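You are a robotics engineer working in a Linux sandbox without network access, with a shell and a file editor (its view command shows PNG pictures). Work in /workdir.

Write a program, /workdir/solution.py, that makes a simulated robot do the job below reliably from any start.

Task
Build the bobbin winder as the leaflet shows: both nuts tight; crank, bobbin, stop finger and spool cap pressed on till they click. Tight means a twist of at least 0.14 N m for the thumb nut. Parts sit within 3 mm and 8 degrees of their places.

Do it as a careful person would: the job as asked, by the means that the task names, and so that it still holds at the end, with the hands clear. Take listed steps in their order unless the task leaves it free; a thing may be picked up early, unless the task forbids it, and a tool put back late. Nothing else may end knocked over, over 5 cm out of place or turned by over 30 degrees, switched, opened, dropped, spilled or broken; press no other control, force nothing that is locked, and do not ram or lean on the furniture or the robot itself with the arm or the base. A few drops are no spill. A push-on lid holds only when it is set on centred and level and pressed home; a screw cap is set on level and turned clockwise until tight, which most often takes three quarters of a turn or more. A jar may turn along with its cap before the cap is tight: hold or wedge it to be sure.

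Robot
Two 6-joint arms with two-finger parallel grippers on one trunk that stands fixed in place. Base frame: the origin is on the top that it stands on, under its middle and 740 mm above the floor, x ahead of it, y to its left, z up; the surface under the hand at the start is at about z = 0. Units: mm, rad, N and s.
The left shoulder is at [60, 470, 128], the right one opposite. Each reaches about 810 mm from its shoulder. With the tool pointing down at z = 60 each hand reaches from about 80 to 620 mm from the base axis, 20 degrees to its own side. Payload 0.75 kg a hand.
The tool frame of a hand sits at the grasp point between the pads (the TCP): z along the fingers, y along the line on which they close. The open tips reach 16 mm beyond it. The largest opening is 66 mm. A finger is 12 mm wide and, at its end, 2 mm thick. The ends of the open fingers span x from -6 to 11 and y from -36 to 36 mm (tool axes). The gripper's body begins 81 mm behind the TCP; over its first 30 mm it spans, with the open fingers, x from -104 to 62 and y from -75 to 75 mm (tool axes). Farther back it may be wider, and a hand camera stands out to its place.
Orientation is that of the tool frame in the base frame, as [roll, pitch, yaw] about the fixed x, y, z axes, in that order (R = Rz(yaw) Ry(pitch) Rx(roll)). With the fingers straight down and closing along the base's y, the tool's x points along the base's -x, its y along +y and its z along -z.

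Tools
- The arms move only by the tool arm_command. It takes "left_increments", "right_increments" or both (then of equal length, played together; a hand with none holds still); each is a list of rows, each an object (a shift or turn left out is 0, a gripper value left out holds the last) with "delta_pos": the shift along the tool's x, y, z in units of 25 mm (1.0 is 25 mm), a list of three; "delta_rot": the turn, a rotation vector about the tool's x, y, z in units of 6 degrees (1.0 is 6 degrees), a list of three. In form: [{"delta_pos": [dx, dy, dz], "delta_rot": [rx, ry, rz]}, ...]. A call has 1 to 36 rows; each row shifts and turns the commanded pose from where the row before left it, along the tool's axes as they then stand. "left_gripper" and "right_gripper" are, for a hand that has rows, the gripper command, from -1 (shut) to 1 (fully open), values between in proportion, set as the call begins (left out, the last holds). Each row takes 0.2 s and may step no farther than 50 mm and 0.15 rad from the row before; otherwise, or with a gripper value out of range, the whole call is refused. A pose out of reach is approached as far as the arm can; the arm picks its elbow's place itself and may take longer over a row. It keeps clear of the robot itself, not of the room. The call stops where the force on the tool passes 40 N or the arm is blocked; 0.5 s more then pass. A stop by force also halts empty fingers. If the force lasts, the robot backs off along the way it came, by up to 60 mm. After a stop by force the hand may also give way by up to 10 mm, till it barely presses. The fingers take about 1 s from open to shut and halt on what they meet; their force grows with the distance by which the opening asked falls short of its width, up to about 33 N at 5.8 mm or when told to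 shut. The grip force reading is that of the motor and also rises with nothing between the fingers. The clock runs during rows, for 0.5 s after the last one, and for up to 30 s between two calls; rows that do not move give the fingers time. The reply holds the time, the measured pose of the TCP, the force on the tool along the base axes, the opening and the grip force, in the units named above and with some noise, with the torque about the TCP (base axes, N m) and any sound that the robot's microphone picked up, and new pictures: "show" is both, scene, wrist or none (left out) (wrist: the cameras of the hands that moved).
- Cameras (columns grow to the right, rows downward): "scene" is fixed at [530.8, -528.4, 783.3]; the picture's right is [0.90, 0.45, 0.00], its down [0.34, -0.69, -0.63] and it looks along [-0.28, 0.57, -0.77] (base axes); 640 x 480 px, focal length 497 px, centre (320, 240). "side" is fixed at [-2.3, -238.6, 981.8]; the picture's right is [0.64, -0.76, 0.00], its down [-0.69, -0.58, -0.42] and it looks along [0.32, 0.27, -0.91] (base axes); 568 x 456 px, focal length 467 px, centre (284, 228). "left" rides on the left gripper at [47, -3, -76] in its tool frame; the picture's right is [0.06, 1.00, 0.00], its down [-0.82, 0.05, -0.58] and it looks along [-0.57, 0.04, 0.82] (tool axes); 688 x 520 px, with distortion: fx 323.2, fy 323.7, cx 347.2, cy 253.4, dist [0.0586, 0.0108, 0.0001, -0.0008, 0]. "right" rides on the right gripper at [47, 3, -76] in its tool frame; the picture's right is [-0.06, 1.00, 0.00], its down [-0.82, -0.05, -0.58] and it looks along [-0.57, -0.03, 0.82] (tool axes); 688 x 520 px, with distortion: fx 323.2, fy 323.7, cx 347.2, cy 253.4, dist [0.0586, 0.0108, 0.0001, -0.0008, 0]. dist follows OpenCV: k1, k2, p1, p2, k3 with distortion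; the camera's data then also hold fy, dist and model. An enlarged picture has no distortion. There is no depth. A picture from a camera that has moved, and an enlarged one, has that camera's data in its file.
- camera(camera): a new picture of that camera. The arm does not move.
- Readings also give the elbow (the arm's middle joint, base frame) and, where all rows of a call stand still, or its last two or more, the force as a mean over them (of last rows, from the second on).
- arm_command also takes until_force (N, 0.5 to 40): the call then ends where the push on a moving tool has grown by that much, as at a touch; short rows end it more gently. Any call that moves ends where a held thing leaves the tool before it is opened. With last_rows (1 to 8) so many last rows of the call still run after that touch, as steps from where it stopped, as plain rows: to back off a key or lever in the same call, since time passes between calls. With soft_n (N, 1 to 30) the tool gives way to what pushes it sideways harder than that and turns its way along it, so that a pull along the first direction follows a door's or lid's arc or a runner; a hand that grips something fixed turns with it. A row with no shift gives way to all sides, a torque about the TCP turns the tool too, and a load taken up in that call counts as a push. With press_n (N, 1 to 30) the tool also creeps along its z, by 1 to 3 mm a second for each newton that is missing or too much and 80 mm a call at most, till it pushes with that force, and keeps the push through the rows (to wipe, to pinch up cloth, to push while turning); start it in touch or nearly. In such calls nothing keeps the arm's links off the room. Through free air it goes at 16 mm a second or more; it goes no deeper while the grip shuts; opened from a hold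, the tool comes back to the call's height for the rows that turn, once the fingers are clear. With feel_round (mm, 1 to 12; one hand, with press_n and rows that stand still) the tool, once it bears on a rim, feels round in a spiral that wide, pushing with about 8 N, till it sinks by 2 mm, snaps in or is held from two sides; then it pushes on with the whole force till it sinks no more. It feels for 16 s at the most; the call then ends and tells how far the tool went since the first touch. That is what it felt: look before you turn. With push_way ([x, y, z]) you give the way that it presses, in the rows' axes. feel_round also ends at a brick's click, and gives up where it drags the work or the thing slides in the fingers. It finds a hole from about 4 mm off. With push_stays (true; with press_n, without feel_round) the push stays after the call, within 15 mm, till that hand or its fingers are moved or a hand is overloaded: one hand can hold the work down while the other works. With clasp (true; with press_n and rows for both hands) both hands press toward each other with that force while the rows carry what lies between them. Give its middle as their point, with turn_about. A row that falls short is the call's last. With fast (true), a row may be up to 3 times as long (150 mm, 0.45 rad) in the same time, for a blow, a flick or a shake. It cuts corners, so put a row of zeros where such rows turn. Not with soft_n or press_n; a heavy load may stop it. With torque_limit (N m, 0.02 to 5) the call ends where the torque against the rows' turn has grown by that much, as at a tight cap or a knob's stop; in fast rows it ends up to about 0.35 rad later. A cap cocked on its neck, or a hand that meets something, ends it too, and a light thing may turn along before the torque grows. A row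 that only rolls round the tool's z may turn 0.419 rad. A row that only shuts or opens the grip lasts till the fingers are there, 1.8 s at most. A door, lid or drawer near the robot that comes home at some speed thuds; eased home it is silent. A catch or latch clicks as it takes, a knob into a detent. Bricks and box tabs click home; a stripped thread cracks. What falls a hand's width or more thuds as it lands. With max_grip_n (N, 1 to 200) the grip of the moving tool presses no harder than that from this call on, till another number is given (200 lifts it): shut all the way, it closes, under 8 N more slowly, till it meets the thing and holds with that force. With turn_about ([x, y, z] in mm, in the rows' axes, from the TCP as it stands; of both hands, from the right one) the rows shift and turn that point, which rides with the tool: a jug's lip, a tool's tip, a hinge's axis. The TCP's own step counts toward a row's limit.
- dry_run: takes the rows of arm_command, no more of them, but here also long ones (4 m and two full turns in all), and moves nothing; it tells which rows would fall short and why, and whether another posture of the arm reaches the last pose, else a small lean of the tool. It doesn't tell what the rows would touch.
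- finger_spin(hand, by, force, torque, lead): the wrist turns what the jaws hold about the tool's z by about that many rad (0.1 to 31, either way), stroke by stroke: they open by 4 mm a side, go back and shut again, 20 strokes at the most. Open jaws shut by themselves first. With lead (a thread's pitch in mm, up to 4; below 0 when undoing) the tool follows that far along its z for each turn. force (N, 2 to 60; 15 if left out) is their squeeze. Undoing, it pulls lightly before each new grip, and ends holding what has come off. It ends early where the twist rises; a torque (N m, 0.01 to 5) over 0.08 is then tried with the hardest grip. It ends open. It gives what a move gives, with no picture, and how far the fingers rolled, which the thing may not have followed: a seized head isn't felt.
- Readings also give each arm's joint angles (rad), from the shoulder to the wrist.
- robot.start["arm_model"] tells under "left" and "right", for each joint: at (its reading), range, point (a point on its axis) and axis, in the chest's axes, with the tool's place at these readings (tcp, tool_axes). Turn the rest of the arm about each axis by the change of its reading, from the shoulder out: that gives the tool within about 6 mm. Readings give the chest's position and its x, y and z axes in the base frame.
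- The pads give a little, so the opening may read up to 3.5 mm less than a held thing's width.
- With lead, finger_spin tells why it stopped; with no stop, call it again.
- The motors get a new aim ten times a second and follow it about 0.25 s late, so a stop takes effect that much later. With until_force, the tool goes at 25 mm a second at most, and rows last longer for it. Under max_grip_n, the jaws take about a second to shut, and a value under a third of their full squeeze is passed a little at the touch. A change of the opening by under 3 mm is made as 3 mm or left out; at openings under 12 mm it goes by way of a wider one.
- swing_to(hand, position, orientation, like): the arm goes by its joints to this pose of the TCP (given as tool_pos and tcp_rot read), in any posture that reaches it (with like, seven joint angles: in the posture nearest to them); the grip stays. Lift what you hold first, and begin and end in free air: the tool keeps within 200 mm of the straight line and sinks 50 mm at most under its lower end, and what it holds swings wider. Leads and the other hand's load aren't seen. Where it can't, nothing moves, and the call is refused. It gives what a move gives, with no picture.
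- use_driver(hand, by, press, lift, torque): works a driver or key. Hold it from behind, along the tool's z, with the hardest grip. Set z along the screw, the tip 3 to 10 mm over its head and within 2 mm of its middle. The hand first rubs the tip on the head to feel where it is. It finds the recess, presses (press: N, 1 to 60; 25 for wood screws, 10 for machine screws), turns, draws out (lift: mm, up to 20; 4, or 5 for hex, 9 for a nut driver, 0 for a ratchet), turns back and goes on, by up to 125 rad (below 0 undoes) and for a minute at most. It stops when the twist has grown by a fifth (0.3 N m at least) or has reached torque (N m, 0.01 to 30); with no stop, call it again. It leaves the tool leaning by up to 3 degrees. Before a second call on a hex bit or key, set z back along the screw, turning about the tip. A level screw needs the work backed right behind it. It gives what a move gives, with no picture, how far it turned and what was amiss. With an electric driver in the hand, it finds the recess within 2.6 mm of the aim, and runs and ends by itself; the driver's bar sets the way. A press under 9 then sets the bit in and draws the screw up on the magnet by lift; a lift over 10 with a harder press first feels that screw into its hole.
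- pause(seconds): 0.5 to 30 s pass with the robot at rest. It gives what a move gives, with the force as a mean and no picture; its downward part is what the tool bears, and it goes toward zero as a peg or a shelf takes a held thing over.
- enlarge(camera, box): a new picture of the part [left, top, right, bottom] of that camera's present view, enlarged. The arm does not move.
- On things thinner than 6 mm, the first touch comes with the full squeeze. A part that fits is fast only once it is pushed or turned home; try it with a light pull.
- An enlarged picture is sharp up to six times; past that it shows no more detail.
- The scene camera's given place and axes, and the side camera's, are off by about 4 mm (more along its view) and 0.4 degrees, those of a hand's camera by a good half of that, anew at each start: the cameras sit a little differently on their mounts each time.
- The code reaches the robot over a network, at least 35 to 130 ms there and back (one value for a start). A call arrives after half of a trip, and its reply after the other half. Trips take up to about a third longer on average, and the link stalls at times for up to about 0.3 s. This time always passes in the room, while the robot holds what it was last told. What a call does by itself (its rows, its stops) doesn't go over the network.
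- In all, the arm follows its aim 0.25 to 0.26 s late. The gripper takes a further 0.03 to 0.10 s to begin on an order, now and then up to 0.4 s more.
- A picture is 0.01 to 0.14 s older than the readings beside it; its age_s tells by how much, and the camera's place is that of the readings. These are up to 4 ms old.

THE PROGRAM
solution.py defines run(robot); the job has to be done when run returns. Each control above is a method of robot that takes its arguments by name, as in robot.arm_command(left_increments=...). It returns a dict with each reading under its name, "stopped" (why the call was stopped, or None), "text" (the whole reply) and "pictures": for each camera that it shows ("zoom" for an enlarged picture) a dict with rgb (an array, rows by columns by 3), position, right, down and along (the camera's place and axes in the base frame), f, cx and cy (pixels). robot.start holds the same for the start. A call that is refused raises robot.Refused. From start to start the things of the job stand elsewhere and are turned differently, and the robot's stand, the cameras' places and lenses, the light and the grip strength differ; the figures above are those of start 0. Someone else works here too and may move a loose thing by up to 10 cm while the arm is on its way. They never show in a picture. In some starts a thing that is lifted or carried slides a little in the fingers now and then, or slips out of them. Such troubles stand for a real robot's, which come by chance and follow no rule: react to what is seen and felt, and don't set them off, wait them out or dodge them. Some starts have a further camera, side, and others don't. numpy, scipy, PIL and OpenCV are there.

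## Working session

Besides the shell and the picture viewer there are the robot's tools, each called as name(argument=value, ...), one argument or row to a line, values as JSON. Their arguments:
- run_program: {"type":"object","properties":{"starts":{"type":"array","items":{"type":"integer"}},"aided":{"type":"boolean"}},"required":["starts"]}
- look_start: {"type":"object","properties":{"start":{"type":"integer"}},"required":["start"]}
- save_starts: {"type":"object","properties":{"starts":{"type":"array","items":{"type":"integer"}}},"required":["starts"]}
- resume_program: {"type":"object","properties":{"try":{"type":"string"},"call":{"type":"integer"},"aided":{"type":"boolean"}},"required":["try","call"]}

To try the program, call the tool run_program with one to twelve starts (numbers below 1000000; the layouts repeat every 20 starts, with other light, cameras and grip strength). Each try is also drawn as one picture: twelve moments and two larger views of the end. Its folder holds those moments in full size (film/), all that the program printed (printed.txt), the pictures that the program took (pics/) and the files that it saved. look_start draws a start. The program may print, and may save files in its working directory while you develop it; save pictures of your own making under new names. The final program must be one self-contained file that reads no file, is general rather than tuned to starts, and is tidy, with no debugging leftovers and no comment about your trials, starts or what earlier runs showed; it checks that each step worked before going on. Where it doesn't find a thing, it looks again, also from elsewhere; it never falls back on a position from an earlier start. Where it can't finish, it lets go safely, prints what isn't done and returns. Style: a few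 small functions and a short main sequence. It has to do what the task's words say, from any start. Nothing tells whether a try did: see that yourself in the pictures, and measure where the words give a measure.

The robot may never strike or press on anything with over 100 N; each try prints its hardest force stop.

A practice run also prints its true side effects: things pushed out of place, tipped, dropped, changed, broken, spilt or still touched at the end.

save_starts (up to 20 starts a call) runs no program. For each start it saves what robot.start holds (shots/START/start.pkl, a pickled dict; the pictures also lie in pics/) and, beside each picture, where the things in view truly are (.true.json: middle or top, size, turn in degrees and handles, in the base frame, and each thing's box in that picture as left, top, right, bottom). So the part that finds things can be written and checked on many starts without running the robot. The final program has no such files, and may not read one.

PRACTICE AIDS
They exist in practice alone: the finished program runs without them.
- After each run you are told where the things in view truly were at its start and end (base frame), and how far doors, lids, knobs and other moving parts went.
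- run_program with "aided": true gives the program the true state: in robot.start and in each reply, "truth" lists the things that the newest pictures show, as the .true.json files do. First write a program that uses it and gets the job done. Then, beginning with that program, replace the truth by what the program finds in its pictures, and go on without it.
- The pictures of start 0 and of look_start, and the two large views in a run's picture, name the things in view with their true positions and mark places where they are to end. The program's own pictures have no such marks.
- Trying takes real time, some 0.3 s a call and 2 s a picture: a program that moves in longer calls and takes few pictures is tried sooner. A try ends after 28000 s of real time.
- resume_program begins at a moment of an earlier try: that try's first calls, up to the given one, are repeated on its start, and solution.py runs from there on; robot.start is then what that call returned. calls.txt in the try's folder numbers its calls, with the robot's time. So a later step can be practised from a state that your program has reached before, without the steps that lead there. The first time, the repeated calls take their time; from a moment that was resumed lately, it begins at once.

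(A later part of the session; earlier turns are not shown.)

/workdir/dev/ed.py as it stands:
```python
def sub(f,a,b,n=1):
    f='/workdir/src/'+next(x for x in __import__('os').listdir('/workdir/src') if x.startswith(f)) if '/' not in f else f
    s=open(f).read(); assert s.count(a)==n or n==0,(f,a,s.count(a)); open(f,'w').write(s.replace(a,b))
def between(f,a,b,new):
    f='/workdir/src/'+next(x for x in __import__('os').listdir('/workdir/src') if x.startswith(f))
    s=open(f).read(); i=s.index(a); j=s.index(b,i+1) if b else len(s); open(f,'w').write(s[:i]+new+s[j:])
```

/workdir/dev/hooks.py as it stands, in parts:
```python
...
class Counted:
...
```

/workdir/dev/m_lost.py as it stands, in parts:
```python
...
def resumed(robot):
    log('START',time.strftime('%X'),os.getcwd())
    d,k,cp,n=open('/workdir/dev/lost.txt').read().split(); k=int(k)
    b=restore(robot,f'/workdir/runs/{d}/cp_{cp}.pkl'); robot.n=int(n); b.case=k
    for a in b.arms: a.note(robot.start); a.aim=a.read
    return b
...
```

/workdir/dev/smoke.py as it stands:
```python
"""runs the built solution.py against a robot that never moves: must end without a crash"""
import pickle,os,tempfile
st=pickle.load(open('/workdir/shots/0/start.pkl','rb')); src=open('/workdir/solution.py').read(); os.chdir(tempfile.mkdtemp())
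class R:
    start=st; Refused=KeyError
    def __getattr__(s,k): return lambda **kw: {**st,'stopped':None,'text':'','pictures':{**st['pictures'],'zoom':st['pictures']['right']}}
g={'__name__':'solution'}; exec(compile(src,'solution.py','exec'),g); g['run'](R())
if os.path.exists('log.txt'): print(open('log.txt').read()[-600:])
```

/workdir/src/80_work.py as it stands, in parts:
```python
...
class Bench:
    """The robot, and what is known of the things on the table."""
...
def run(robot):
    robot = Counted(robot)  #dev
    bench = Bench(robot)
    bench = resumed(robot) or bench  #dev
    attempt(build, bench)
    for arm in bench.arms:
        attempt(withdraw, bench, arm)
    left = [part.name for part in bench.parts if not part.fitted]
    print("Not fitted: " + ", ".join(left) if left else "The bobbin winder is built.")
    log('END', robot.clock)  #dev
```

```bash
cd /workdir; export OMP_NUM_THREADS=1; python3 dev/build.py dev/m_none.py; python3 -W ignore dev/smoke.py 2>&1 | tail -5; cat dev/hooks.py; cat dev/build.py; cat dev/guard.py; ls runs/047_start97/*.pkl; grep -n "stop finger" runs/047_start97/log.txt | head
```

```text
2053 lines
Not fitted: drive wheel, idler hub, rubber tyre, spindle, bridge plate, thumb nut, thumb nut, bobbin, crank, stop finger, thread guide, spool pin, felt pad, thread spool, spool cap
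START 19:57:42
FAILED 24 the base was not found
END 0.0

# dev only: call counting, tracing, checkpoints
import pickle, time, os, sys
np.set_printoptions(precision=2, suppress=True, linewidth=220)
DEG=np.array([1,1,1,57.3,57.3,57.3])
class Counted:
    def __init__(s,robot,n=0): s.__dict__.update(r=robot,n=n,start=robot.start,Refused=robot.Refused,truth={},clock=0); s.keep(robot.start)
    def keep(s,out):
        for t in out.get('truth',[]): s.truth[t['name']]=t
        s.clock=out.get('clock',s.clock)
    def __getattr__(s,k):
        f=getattr(s.r,k)
        def g(**kw):
            s.n+=1; out=f(**kw); s.keep(out)
            if k=='dry_run': log('   dry',s.n,out['text'][:90]); return out
            with open('trace.txt','a') as tf: print(s.n,k,{a:(len(b) if a.endswith('ments') else b) for a,b in kw.items() if a not in('position','orientation','like','box')},*[x for h in('left','right') if h+'_increments' in kw or kw.get('hand')==h for x in(out[h+'_tool_pos'],out[h+'_joint angles'],out[h+'_ft_force'],out[h+'_ft_torque'],out[h+'_width'])],file=tf)
            if out.get('stopped') or k in('finger_spin',) or 'hear' in out.get('text','') or 'sound' in out.get('text',''): log('   call',s.n,k,'|',' / '.join(l for l in out['text'].split('\n') if not l.startswith(('left_','right_','chest'))))
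            return out
        return g
def log(*a):
    with open('log.txt','a') as f: print(*a,file=f)
def overlay(view,rowsets,scale=1,box=None,gamma=.8):
    im=(255*np.clip(view.rgb/190,0,1)**gamma).astype(np.uint8)[...,::-1].copy()
    im[view.blind,0]=np.minimum(im[view.blind,0].astype(int)+40,255)
    for rows,col in zip(rowsets,[(255,0,255),(0,255,255),(255,255,0),(0,0,255)]*9):
        for p in view.pixels(rows[:,:3]): cv2.circle(im,tuple((p*16).astype(int)),11,col,-1,cv2.LINE_AA,4)
    return im
def checkpoint(b,tag,**extra):
    b.extra=extra
    import types; m=sys.modules['devmod']=types.ModuleType('devmod')
    for k,v in list(globals().items()):
        if isinstance(v,type) and v.__module__ in(__name__,'devmod'): v.__module__='devmod'; setattr(m,k,v)
    r=b.robot
    for o in(b,*b.arms): o.robot=None
    for a in b.arms: a.reply={k:v for k,v in a.reply.items() if k!='pictures'}
    pickle.dump((b,r.n),open(f'cp_{tag}.pkl','wb')); log('CHECKPOINT',tag,r.n,'clock',r.clock,time.strftime('%X'),'cpu %.0f'%time.process_time())
    for o in(b,*b.arms): o.robot=r
def restore(robot,path):
    class U(pickle.Unpickler):
        def find_class(s,m,n): return globals()[n] if m=='devmod' else super().find_class(m,n)
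    b,n=U(open(path,'rb')).load(); r=robot; r.n=n
    for o in(b,*b.arms): o.robot=r
    for p,new in zip(b.parts,kit()): p.__dict__.update({k:v for k,v in new.__dict__.items() if k not in('T','fitted','moves','rest','last','arm','held','free','hold','setbacks','plan','touched','floor','misses') or not hasattr(p,k)})
    for x,sh in zip(b.rests,(PLATE_REST,PIN_REST)): x.shape=sh
    for a in b.arms: a.spin=np.sign(a.axes[5]@a.tool[:3,2]); a.adrift=False
    return b
def save(name,view,rowsets): cv2.imwrite(f'{name}.jpg',overlay(view,rowsets))
def rec(tag,name,view,T,**k):
    d=dict(view.__dict__); d['rgb']=cv2.imencode('.png',np.clip(d['rgb']*.8,0,255).astype(np.uint8))[1]; d['blind']=np.packbits(d['blind']); d['grains']={}
    pickle.dump((tag,name,d,T,k),open('rec.pkl','ab'))
def truth_pose(t):
    c=np.array(t['centre']); T=upright(c[0],c[1],t['foot_top_z'][0],np.radians(t['yaw']))
    if t['name']=='stop finger': T=T@upright(0,8.5,0,-np.pi/2)
    if t['name']=='crank': T=upright(*c[:2],0,np.radians(t['yaw']))@(pose((-15.5,14.5,9),(np.pi/2,0,0)) if t['tilt']>45 else pose((-15.5,0,0)))
    return T
JL=[]; SIGHTS=[]
VERBOSE=0
def resumed(robot):
    log('START',time.strftime('%X'))
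    path=open('/workdir/dev/resume.txt').read().strip()
    return restore(robot,path) if path and robot.start['clock']>0 else None
"""python3 dev/build.py [devmain.py ...]: concatenates src (+ hooks + dev mains) into solution.py; lines ending in #dev are dropped from the final build"""
import glob,sys,re
s=''.join(open(f).read() for f in sorted(glob.glob('/workdir/src/*.py')))
if sys.argv[1:]: s+='\n'+open('/workdir/dev/hooks.py').read()+''.join('\n'+open(f).read() for f in sys.argv[1:])+open('/workdir/dev/guard.py').read()
else: s=re.sub(r'.*#dev\n','',s)
compile(s,'solution.py','exec'); open('/workdir/solution.py','w').write(s); print(len(s.split('\n')),'lines')

_run=run
def run(robot):
    try: _run(robot)
    except Exception:
        import traceback; log('CRASH',traceback.format_exc())
runs/047_start97/cp_0.pkl
runs/047_start97/cp_1.pkl
runs/047_start97/cp_2.pkl
runs/047_start97/cp_3.pkl
runs/047_start97/cp_4.pkl
runs/047_start97/cp_5.pkl
runs/047_start97/cp_6.pkl
runs/047_start97/cp_7.pkl
runs/047_start97/cp_8.pkl
runs/047_start97/cp_found.pkl
runs/047_start97/rec.pkl
7:  found stop finger 0.81 [81.91 14.86 -0.52] tilt 0
195:PLAN stop finger left 843 seated yaw 28 0 lean 17
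247:FAILED 993 the stop finger did not go home
```

```bash
cd /workdir; echo /workdir/runs/047_start97/cp_8.pkl > dev/resume.txt; sed -n 190,250p runs/047_start97/log.txt | cut -c1-200
```

```text
   call 836 arm_command | clock: 1294.8 / right joints allow a turn about the tool's z of: [3.142, -2.793] / heard: snap
      press z 71.1 [ 1.2  3.  16. ] [ -1.02 -17.3   -7.15   0.3   -6.81   0.76] 11.9
  base 842 [ 0.04  0.14  0.07  0.12 -0.41  0.11] share 0.73
  inspect 843 [ 0.18 -0.25 -0.61 -0.75  0.65  0.02] score 0.66 share 0.63
CHECKPOINT 8 843 clock 1301.1 18:24:27 cpu 190
PLAN stop finger left 843 seated yaw 28 0 lean 17
  seen 850 [ 1.93  0.2   0.08  0.18 -0.    0.49] score 0.87 share 0.79
  grasp [-0.6  -0.68  0.2  -0.41  0.15  0.02] width 13.0
  held 861 [ 0.66  0.01 -0.62 -0.14  0.22  0.22] tilt 0.3 share 0.84 0.80 pinch [ 2.4  -0.02 10.52]
  base 862 [ 0.94 -0.04 -0.02  0.01  0.14 -0.16] share 0.77
   engage True 868 [-0.63 -0.54 -3.61  0.28  0.5   0.16] F [-2.4  4.5  1.3] w 13.0
   down lead 8.0 869 [-0.26 -0.53 -5.93 -0.18  0.32 -0.26] F [ 3.1 -3.7 13.6] w 13.0
  base 876 [-0.34 -0.31 -0.39  0.15 -0.15 -0.01] share 0.75
  inspect 877 [-0.27  0.25  1.82  0.22 -1.61  0.11] score 0.89 share 0.87
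      press z 63.6 [-2.6 -1.6 12. ] [  3.48 -10.76  -0.05  22.09   2.91  -2.55] 7.6
      press z 63.1 [-3.1 -5.3 20.8] [ 10.45 -20.    -7.22  36.39   5.55  -1.46] 7.6
      press z 63.1 [-6.3 -4.5 24. ] [ 14.54 -26.1  -12.02  46.63   9.21  -3.84] 7.6
      press z 62.8 [-5.6 -7.9 27.6] [ 20.11 -32.34 -13.7   49.65   8.86   1.76] 7.6
      press z 62.8 [-6.9 -9.  32.4] [ 21.83 -35.45 -16.41  56.37  10.77  -0.39] 7.6
      press z 62.8 [-7.3 -9.6 33.3] [ 26.02 -38.83 -17.05  54.45   9.93   2.12] 7.6
      press z 62.7 [ -7.3 -11.8  34.9] [ 26.59 -40.77 -18.25  59.28  11.2   -2.77] 7.9
      press z 62.7 [ -8.  -11.5  37.2] [ 27.34 -43.46 -18.75  64.09  11.11  -2.58] 7.9
  base 897 [ 0.17  0.13 -0.08  0.19 -0.21  0.03] share 0.76
  inspect 898 [  0.16  -0.45   1.46   0.22   0.18 -35.6 ] score 0.67 share 0.54
   turned back 904 -35.600793220099774 13.3 -0.12
  base 910 [-0.01  0.16 -0.1   0.33 -0.19 -0.04] share 0.77
  inspect 911 [ -0.07  -0.33   2.7    1.05  -0.08 -32.97] score 0.59 share 0.55
   turned back 920 -32.96773226672522 13.3 -0.06
  base 926 [-0.17  0.11 -0.22  0.24 -0.29 -0.02] share 0.76
  inspect 927 [  0.32  -0.24   2.57   2.92   0.2  -35.47] score 0.69 share 0.69
   turned back 934 -35.46533488263652 13.3 -0.01
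  base 940 [-0.28 -0.23 -0.05  0.2  -0.12 -0.03] share 0.77
  inspect 941 [ 0.26  0.11  2.02  3.21 -0.81  2.91] score 0.70 share 0.70
      press z 63.0 [-0.4  0.3 11.2] [ 0.91 -9.68 -3.15  3.61 -8.79 -2.9 ] 8.6
      press z 62.5 [-0.2 -4.7 13.4] [  1.89 -19.16 -11.31   8.22 -14.02  -1.79] 8.6
      press z 62.5 [ 2.1 -6.2 19. ] [  5.68 -28.47 -18.95   6.95 -20.24   7.16] 8.6
      press z 62.4 [  3.  -15.1  23.6] [  5.55 -35.06 -24.94  12.31 -24.01   0.29] 8.6
      press z 62.4 [  3.9 -15.2  26.1] [  5.54 -40.17 -29.08  16.75 -27.17  -1.85] 8.6
      press z 62.4 [  4.9 -18.8  29.9] [  5.48 -44.17 -32.51  19.99 -29.7   -1.86] 8.6
   call 957 arm_command | clock: 1507.5 / left joints allow a turn about the tool's z of: [5.76, -0.175] / stops so far: 1, the hardest at 40 N / stopped in row 5 (left hand): the force on the tool pa
      press z 63.1 [-0.2  0.6  2.9] [0. 0. 0. 0. 0. 0.] 8.6
  base 963 [-0.2   0.34  0.03  0.18 -0.12  0.03] share 0.77
  inspect 964 [ 0.19 -0.13  2.44  2.93  0.29 -6.01] score 0.68 share 0.66
   turned back 970 -6.009709782601577 13.0 0.03
  base 976 [ 0.02 -0.03 -0.03  0.19 -0.12 -0.  ] share 0.78
  inspect 977 [ 0.39 -0.13  2.4   0.8   1.74 -1.79] score 0.66 share 0.66
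      press z 62.8 [1.1 1.  9.5] [-0.91 -7.51 -2.4   4.29 -5.09 -4.05] 7.9
      press z 62.4 [ 2.5 -4.7 17.3] [  0.01 -17.96 -10.57   4.09 -12.52  -0.99] 7.9
      press z 62.4 [ 3.8 -7.4 20.6] [  1.69 -25.97 -16.26   2.19 -18.94   3.34] 7.9
      press z 62.4 [  5.1 -11.4  22.8] [  1.84 -32.27 -21.44   3.96 -23.43   3.63] 7.9
      press z 62.3 [  7.6 -15.1  30.1] [  3.3  -36.78 -26.95   2.1  -25.64   7.15] 7.9
      press z 62.3 [  7.1 -16.3  27.1] [  3.   -40.16 -27.33   3.45 -29.95   6.63] 7.9
      press z 62.3 [  7.2 -16.9  29.1] [  3.77 -43.01 -31.61   2.4  -30.65   3.7 ] 7.9
      press z 62.3 [  6.7 -15.4  29.8] [  3.95 -46.16 -33.48   2.94 -32.78   5.09] 7.9
      press z 62.4 [  5.9 -13.7  29.5] [  3.79 -49.07 -35.43   3.7  -34.36   4.96] 7.9
   call 992 arm_command | clock: 1566.7 / left joints allow a turn about the tool's z of: [5.934, -0.175] / stops so far: 2, the hardest at 40 N / stopped in row 5 (left hand): the force on the tool p
      press z 63.2 [-0.3  0.1  4.3] [0. 0. 0. 0. 0. 0.] 7.9
FAILED 993 the stop finger did not go home
END 1576.5
```

resume_program(
  try="047_start97",
  call=843,
)

```text
start 97: the program ran to its end; ended at 1303 s after 0 calls; force stops 0; side effects: none; picture: runs/049_start97/film.png
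truly, at the start (base frame, mm): drive wheel middle [250.0, -286.0, 24.0], turned 59.0 degrees; idler hub middle [433.0, 114.0, 7.0], turned 17.0 degrees; rubber tyre middle [209.0, 312.0, 5.0], turned -79.0 degrees; spindle middle [81.0, 259.0, 23.0], turned 59.0 degrees; bridge plate middle [324.0, 66.0, 16.0], turned -80.0 degrees; spool pin middle [338.0, 198.0, 49.0], turned -91.0 degrees; felt pad middle [340.0, 302.0, 20.0], turned -91.0 degrees; thread spool middle [165.0, 249.0, 26.0], turned -14.0 degrees; thread guide middle [339.0, 250.0, 32.0], turned -91.0 degrees; thumb nut middle [284.0, -217.0, 7.0], turned -43.0 degrees; thumb nut middle [328.0, -141.0, 7.0], turned -67.0 degrees; crank middle [410.0, -10.0, 8.0], turned 132.0 degrees; bobbin middle [426.0, 271.0, 6.0], turned 7.0 degrees; stop finger middle [77.0, 11.0, 6.0], turned -61.0 degrees; spool cap middle [434.0, -134.0, 6.0], turned -43.0 degrees; bridge rest middle [323.0, 67.0, 6.0], turned -80.0 degrees
truly, at the end (base frame, mm): drive wheel middle [204.0, 32.0, 42.0], turned 89.0 degrees; idler hub middle [204.0, 75.0, 25.0], turned -27.0 degrees; rubber tyre middle [204.0, 75.0, 26.0], turned -125.0 degrees; spindle middle [204.0, 101.0, 41.0], turned 73.0 degrees; bridge plate middle [203.0, 58.0, 38.0], turned -91.0 degrees; spool pin middle [338.0, 198.0, 49.0], turned -91.0 degrees; felt pad middle [340.0, 302.0, 20.0], turned -91.0 degrees; thread spool middle [165.0, 249.0, 26.0], turned -14.0 degrees; thread guide middle [339.0, 250.0, 32.0], turned -91.0 degrees; thumb nut middle [203.0, -13.0, 48.0], turned -42.0 degrees; thumb nut middle [204.0, 129.0, 48.0], turned -95.0 degrees; crank middle [203.0, 17.0, 73.0], turned -90.0 degrees; bobbin middle [204.0, 101.0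, 56.0], turned -24.0 degrees; stop finger middle [77.0, 11.0, 6.0], turned -61.0 degrees; spool cap middle [434.0, -134.0, 6.0], turned -43.0 degrees; winder base middle [218.0, 77.0, 29.0], turned -90.0 degrees
```

```bash
cd /workdir; cat runs/049_start97/log.txt runs/049_start97/printed.txt | cut -c1-200
```

```text
CRASH Traceback (most recent call last):
  File "solution.py", line 2050, in run
    try: _run(robot)
         ~~~~^^^^^^^
  File "solution.py", line 1977, in run
    bench = Bench(robot)
  File "solution.py", line 1486, in __init__
    self.robot, self.arms = robot, [Arm(robot, side) for side in ("right", "left")]
                                    ~~~^^^^^^^^^^^^^
  File "solution.py", line 563, in __init__
    view = View(start["pictures"][side])
                ~~~~~~~~~~~~~~~~~^^^^^^
KeyError: 'right'
```

```bash
cd /workdir; export OMP_NUM_THREADS=1; python3 - <<'E'
exec(open('dev/ed.py').read())
sub('80',"""    robot = Counted(robot)  #dev
    bench = Bench(robot)
    bench = resumed(robot) or bench  #dev
""","""    robot = Counted(robot); again = resumed(robot); Bench = (lambda r: again) if again else globals()['Bench']  #dev
    bench = Bench(robot)
""")
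E
python3 dev/build.py dev/m_none.py; python3 -W ignore dev/smoke.py 2>&1 | tail -5
```

```text
2052 lines
Not fitted: drive wheel, idler hub, rubber tyre, spindle, bridge plate, thumb nut, thumb nut, bobbin, crank, stop finger, thread guide, spool pin, felt pad, thread spool, spool cap
START 20:17:35
FAILED 24 the base was not found
END 0.0
```

resume_program(
  try="047_start97",
  call=843,
)

```text
start 97: the program ran to its end; ended at 1703 s after 270 calls; force stops 0; side effects: none; picture: runs/050_start97/film.png
truly, at the start (base frame, mm): drive wheel middle [250.0, -286.0, 24.0], turned 59.0 degrees; idler hub middle [433.0, 114.0, 7.0], turned 17.0 degrees; rubber tyre middle [209.0, 312.0, 5.0], turned -79.0 degrees; spindle middle [81.0, 259.0, 23.0], turned 59.0 degrees; bridge plate middle [324.0, 66.0, 16.0], turned -80.0 degrees; spool pin middle [338.0, 198.0, 49.0], turned -91.0 degrees; felt pad middle [340.0, 302.0, 20.0], turned -91.0 degrees; thread spool middle [165.0, 249.0, 26.0], turned -14.0 degrees; thread guide middle [339.0, 250.0, 32.0], turned -91.0 degrees; thumb nut middle [284.0, -217.0, 7.0], turned -43.0 degrees; thumb nut middle [328.0, -141.0, 7.0], turned -67.0 degrees; crank middle [410.0, -10.0, 8.0], turned 132.0 degrees; bobbin middle [426.0, 271.0, 6.0], turned 7.0 degrees; stop finger middle [77.0, 11.0, 6.0], turned -61.0 degrees; spool cap middle [434.0, -134.0, 6.0], turned -43.0 degrees; bridge rest middle [323.0, 67.0, 6.0], turned -80.0 degrees
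truly, at the end (base frame, mm): drive wheel middle [203.0, 32.0, 42.0], turned 89.0 degrees; rubber tyre middle [204.0, 75.0, 26.0], turned -125.0 degrees; bridge plate middle [203.0, 58.0, 38.0], turned -91.0 degrees; spool pin middle [237.0, 172.0, 57.0], turned -103.0 degrees; felt pad middle [237.0, 171.0, 32.0], turned 15.0 degrees; thread spool middle [237.0, 172.0, 60.0], turned -15.0 degrees; thread guide middle [250.0, 139.0, 40.0], turned -90.0 degrees; thumb nut middle [203.0, -13.0, 48.0], turned -42.0 degrees; thumb nut middle [204.0, 129.0, 48.0], turned -95.0 degrees; crank middle [203.0, 17.0, 73.0], turned -90.0 degrees; bobbin middle [204.0, 101.0, 56.0], turned -24.0 degrees; stop finger middle [231.0, 101.0, 56.0], turned -89.0 degrees; spool cap middle [237.0, 172.0, 93.0], turned 0.0 degrees; pin rest middle [340.0, 249.0, 13.0], turned -91.0 degrees; winder base middle [218.0, 77.0, 29.0], turned -90.0 degrees; bridge rest middle [323.0, 67.0, 6.0], turned -80.0 degrees
The bobbin winder is built.
```

```bash
cd /workdir; : > dev/resume.txt; head -60 runs/050_start97/log.txt | cut -c1-180
```

```text
START 20:17:49
PLAN stop finger left 843 seated yaw 28 0 lean 17
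  seen 850 [ 1.87  0.33 -0.02  0.19 -0.03  0.39] score 0.87 share 0.81
  grasp [-0.34 -0.89  0.09 -0.25  0.13  0.37] width 13.0
  held 861 [ 0.66  0.03 -0.86 -0.48  0.21  0.87] tilt 0.5 share 0.85 0.82 pinch [ 2.57 -0.01 10.2 ]
  base 862 [ 0.73 -0.33  0.21  0.09  0.2  -0.24] share 0.76
   engage True 866 [-0.59  0.2  -4.27  0.38  0.06 -0.47] F [-3.2  5.7 -0.4] w 13.0
   down lead 8.0 867 [-0.3  -0.31 -6.3  -0.05  0.35  0.02] F [ 2.1 -2.4 10.9] w 13.0
  base 874 [ 0.05 -0.06  0.02  0.15 -0.18  0.05] share 0.75
  inspect 875 [-0.28  0.29  1.79 -0.02 -1.44  1.17] score 0.86 share 0.85
   squared up 876
  base 880 [ 0.08  0.23  0.18  0.23 -0.04  0.1 ] share 0.78
  inspect 881 [-0.59 -0.1   2.93 -1.61 -1.95  1.14] score 0.78 share 0.75
      press z 62.3 [ 1.7 -1.9 13.5] [-1.08 -6.69 -5.95  1.54  0.23  0.67] 7.6
      press z 62.2 [ 2.3 -5.6 21.4] [ -0.82 -18.46 -11.34   1.94  -3.31   1.57] 7.6
      press z 62.2 [ 3.2 -6.2 22.8] [ -0.5  -25.47 -16.02   1.89  -3.85  -0.59] 7.6
      press z 62.1 [ 2.  -5.2 25.2] [ -0.37 -31.51 -20.35   2.72  -4.06  -0.36] 7.6
   call 893 arm_command | clock: 1386.0 / left joints allow a turn about the tool's z of: [4.189, -1.92] / heard: snap
      press z 61.2 [ 2.  -4.2 27.9] [  1.83 -35.72 -22.27  -1.57  -6.4    6.1 ] 8.3
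  base 899 [ 0.02 -0.21  0.25  0.2  -0.01  0.01] share 0.78
  inspect 900 [-0.4   0.1   1.39 -0.14 -0.2   1.33] score 0.81 share 0.79
CHECKPOINT 9 900 clock 1391.0 20:19:49 cpu 32
PLAN thread guide left 900 seated yaw 359 0 lean -0
  seen 905 [-0.91 -0.48  2.38 -0.2   0.12 -1.18] score 0.58 share 0.79
  grasp [ 0.35 -0.96  0.6   0.14 -0.55  0.06] width 4.7
  held 915 [-0.52 -0.04 -0.43  0.05 -1.07  0.35] tilt 1.3 share 0.87 0.87 pinch [ 3.19  0.   11.34]
  base 916 [ 0.11  0.11 -0.33  0.31  0.18 -0.04] share 0.79
   engage True 920 [-0.16 -0.01 -2.93 -0.05  0.28  0.17] F [-0.6  2.7  1.7] w 4.7
   down lead 14.0 921 [ -0.41   0.18 -14.09   0.03  -0.21   0.12] F [ 1.5 -2.2  7.5] w 4.7
  base 928 [-0.53  0.08  0.24  0.12  0.17  0.04] share 0.77
  inspect 929 [-0.22  0.27  0.36 -0.14 -0.28 -0.03] score 0.56 share 0.81
CHECKPOINT 10 929 clock 1434.2 20:20:35 cpu 39
PLAN spool pin left 929 seated yaw 314 300 lean -0
  seen 934 [-0.06  0.24 -0.24  0.14 -0.01  0.  ] score 0.63 share 0.81
  grasp [ 0.37 -0.02 -0.46  0.19 -0.24 -0.08] width 4.3
  held 944 [-0.59  0.1   0.04 -0.09 -0.19 -0.  ] tilt 0.4 share 0.80 0.72 pinch [ 2.58  0.04 10.78]
  base 945 [ 0.35 -0.54 -0.12 -0.66 -0.29  0.14] share 0.75
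   engage True 954 [-1.7   1.05 -6.21  0.84  0.19 -0.36] F [-0.8  1.7  1.9] w 4.3
   down lead 14.0 955 [ -0.93   0.6  -14.58   0.18   0.32  -0.01] F [-0.2 -1.1  8.6] w 4.3
  base 962 [-0.06 -0.17 -0.4  -0.48 -0.25 -0.17] share 0.74
  inspect 963 [ 0.43 -0.52  1.21 -0.02 -0.17 -0.  ] score 0.69 share 0.85
CHECKPOINT 11 963 clock 1478.2 20:21:28 cpu 45
PLAN felt pad left 963 seated yaw 329 75 lean -0
  seen 968 [ 0.01 -0.47 -0.84 -0.17 -0.34  0.  ] score 0.90 share 0.85
  grasp [-0.83 -0.42 -0.04  0.09 -0.3  -0.49] width 33.8
  held 979 [-0.21 -0.02 -0.3  -0.07  2.2   0.  ] tilt 2.4 share 0.76 0.68 pinch [ 1.97 -0.   10.86]
  base 980 [-0.25  1.25 -1.19  0.11  0.23 -0.04] share 0.76
  mate spool pin [-0.07 -0.02  0.02] share 0.84
   engage True 986 [-1.56  0.89 -4.38  0.79  0.12 -0.15] F [-1.   1.8  1.5] w 33.8
   down lead 68.0 987 [ -0.24  -0.73 -67.84   0.18   0.16   0.39] F [ 0.6 -0.6  7.2] w 33.8
  base 994 [-0.02  0.08 -0.38 -0.02  0.25 -0.13] share 0.71
  inspect 995 [ 0.16 -0.64 -0.19  0.52 -0.04 -0.  ] score 0.88 share 0.85
CHECKPOINT 12 995 clock 1524.9 20:22:33 cpu 53
   dry 996 every row is in reach
PLAN thread spool left 996 seated yaw 300 300 lean -0
  seen 1002 [ 1.6  -2.19 -1.   -0.41 -0.49  0.  ] score 0.85 share 0.78
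  grasp [ 1.36 -1.11  0.19 -0.06 -0.07  0.21] width 28.1
  held 1013 [ 0.31  0.06  0.   -0.1   0.57  0.  ] tilt 0.7 share 0.76 0.76 pinch [ 4.26 -0.01 11.38]
  base 1014 [ 0.05 -1.62 -0.29 -0.16 -0.08 -0.01] share 0.78
  mate spool pin [ 0.02 -0.02  0.02] share 0.80
```

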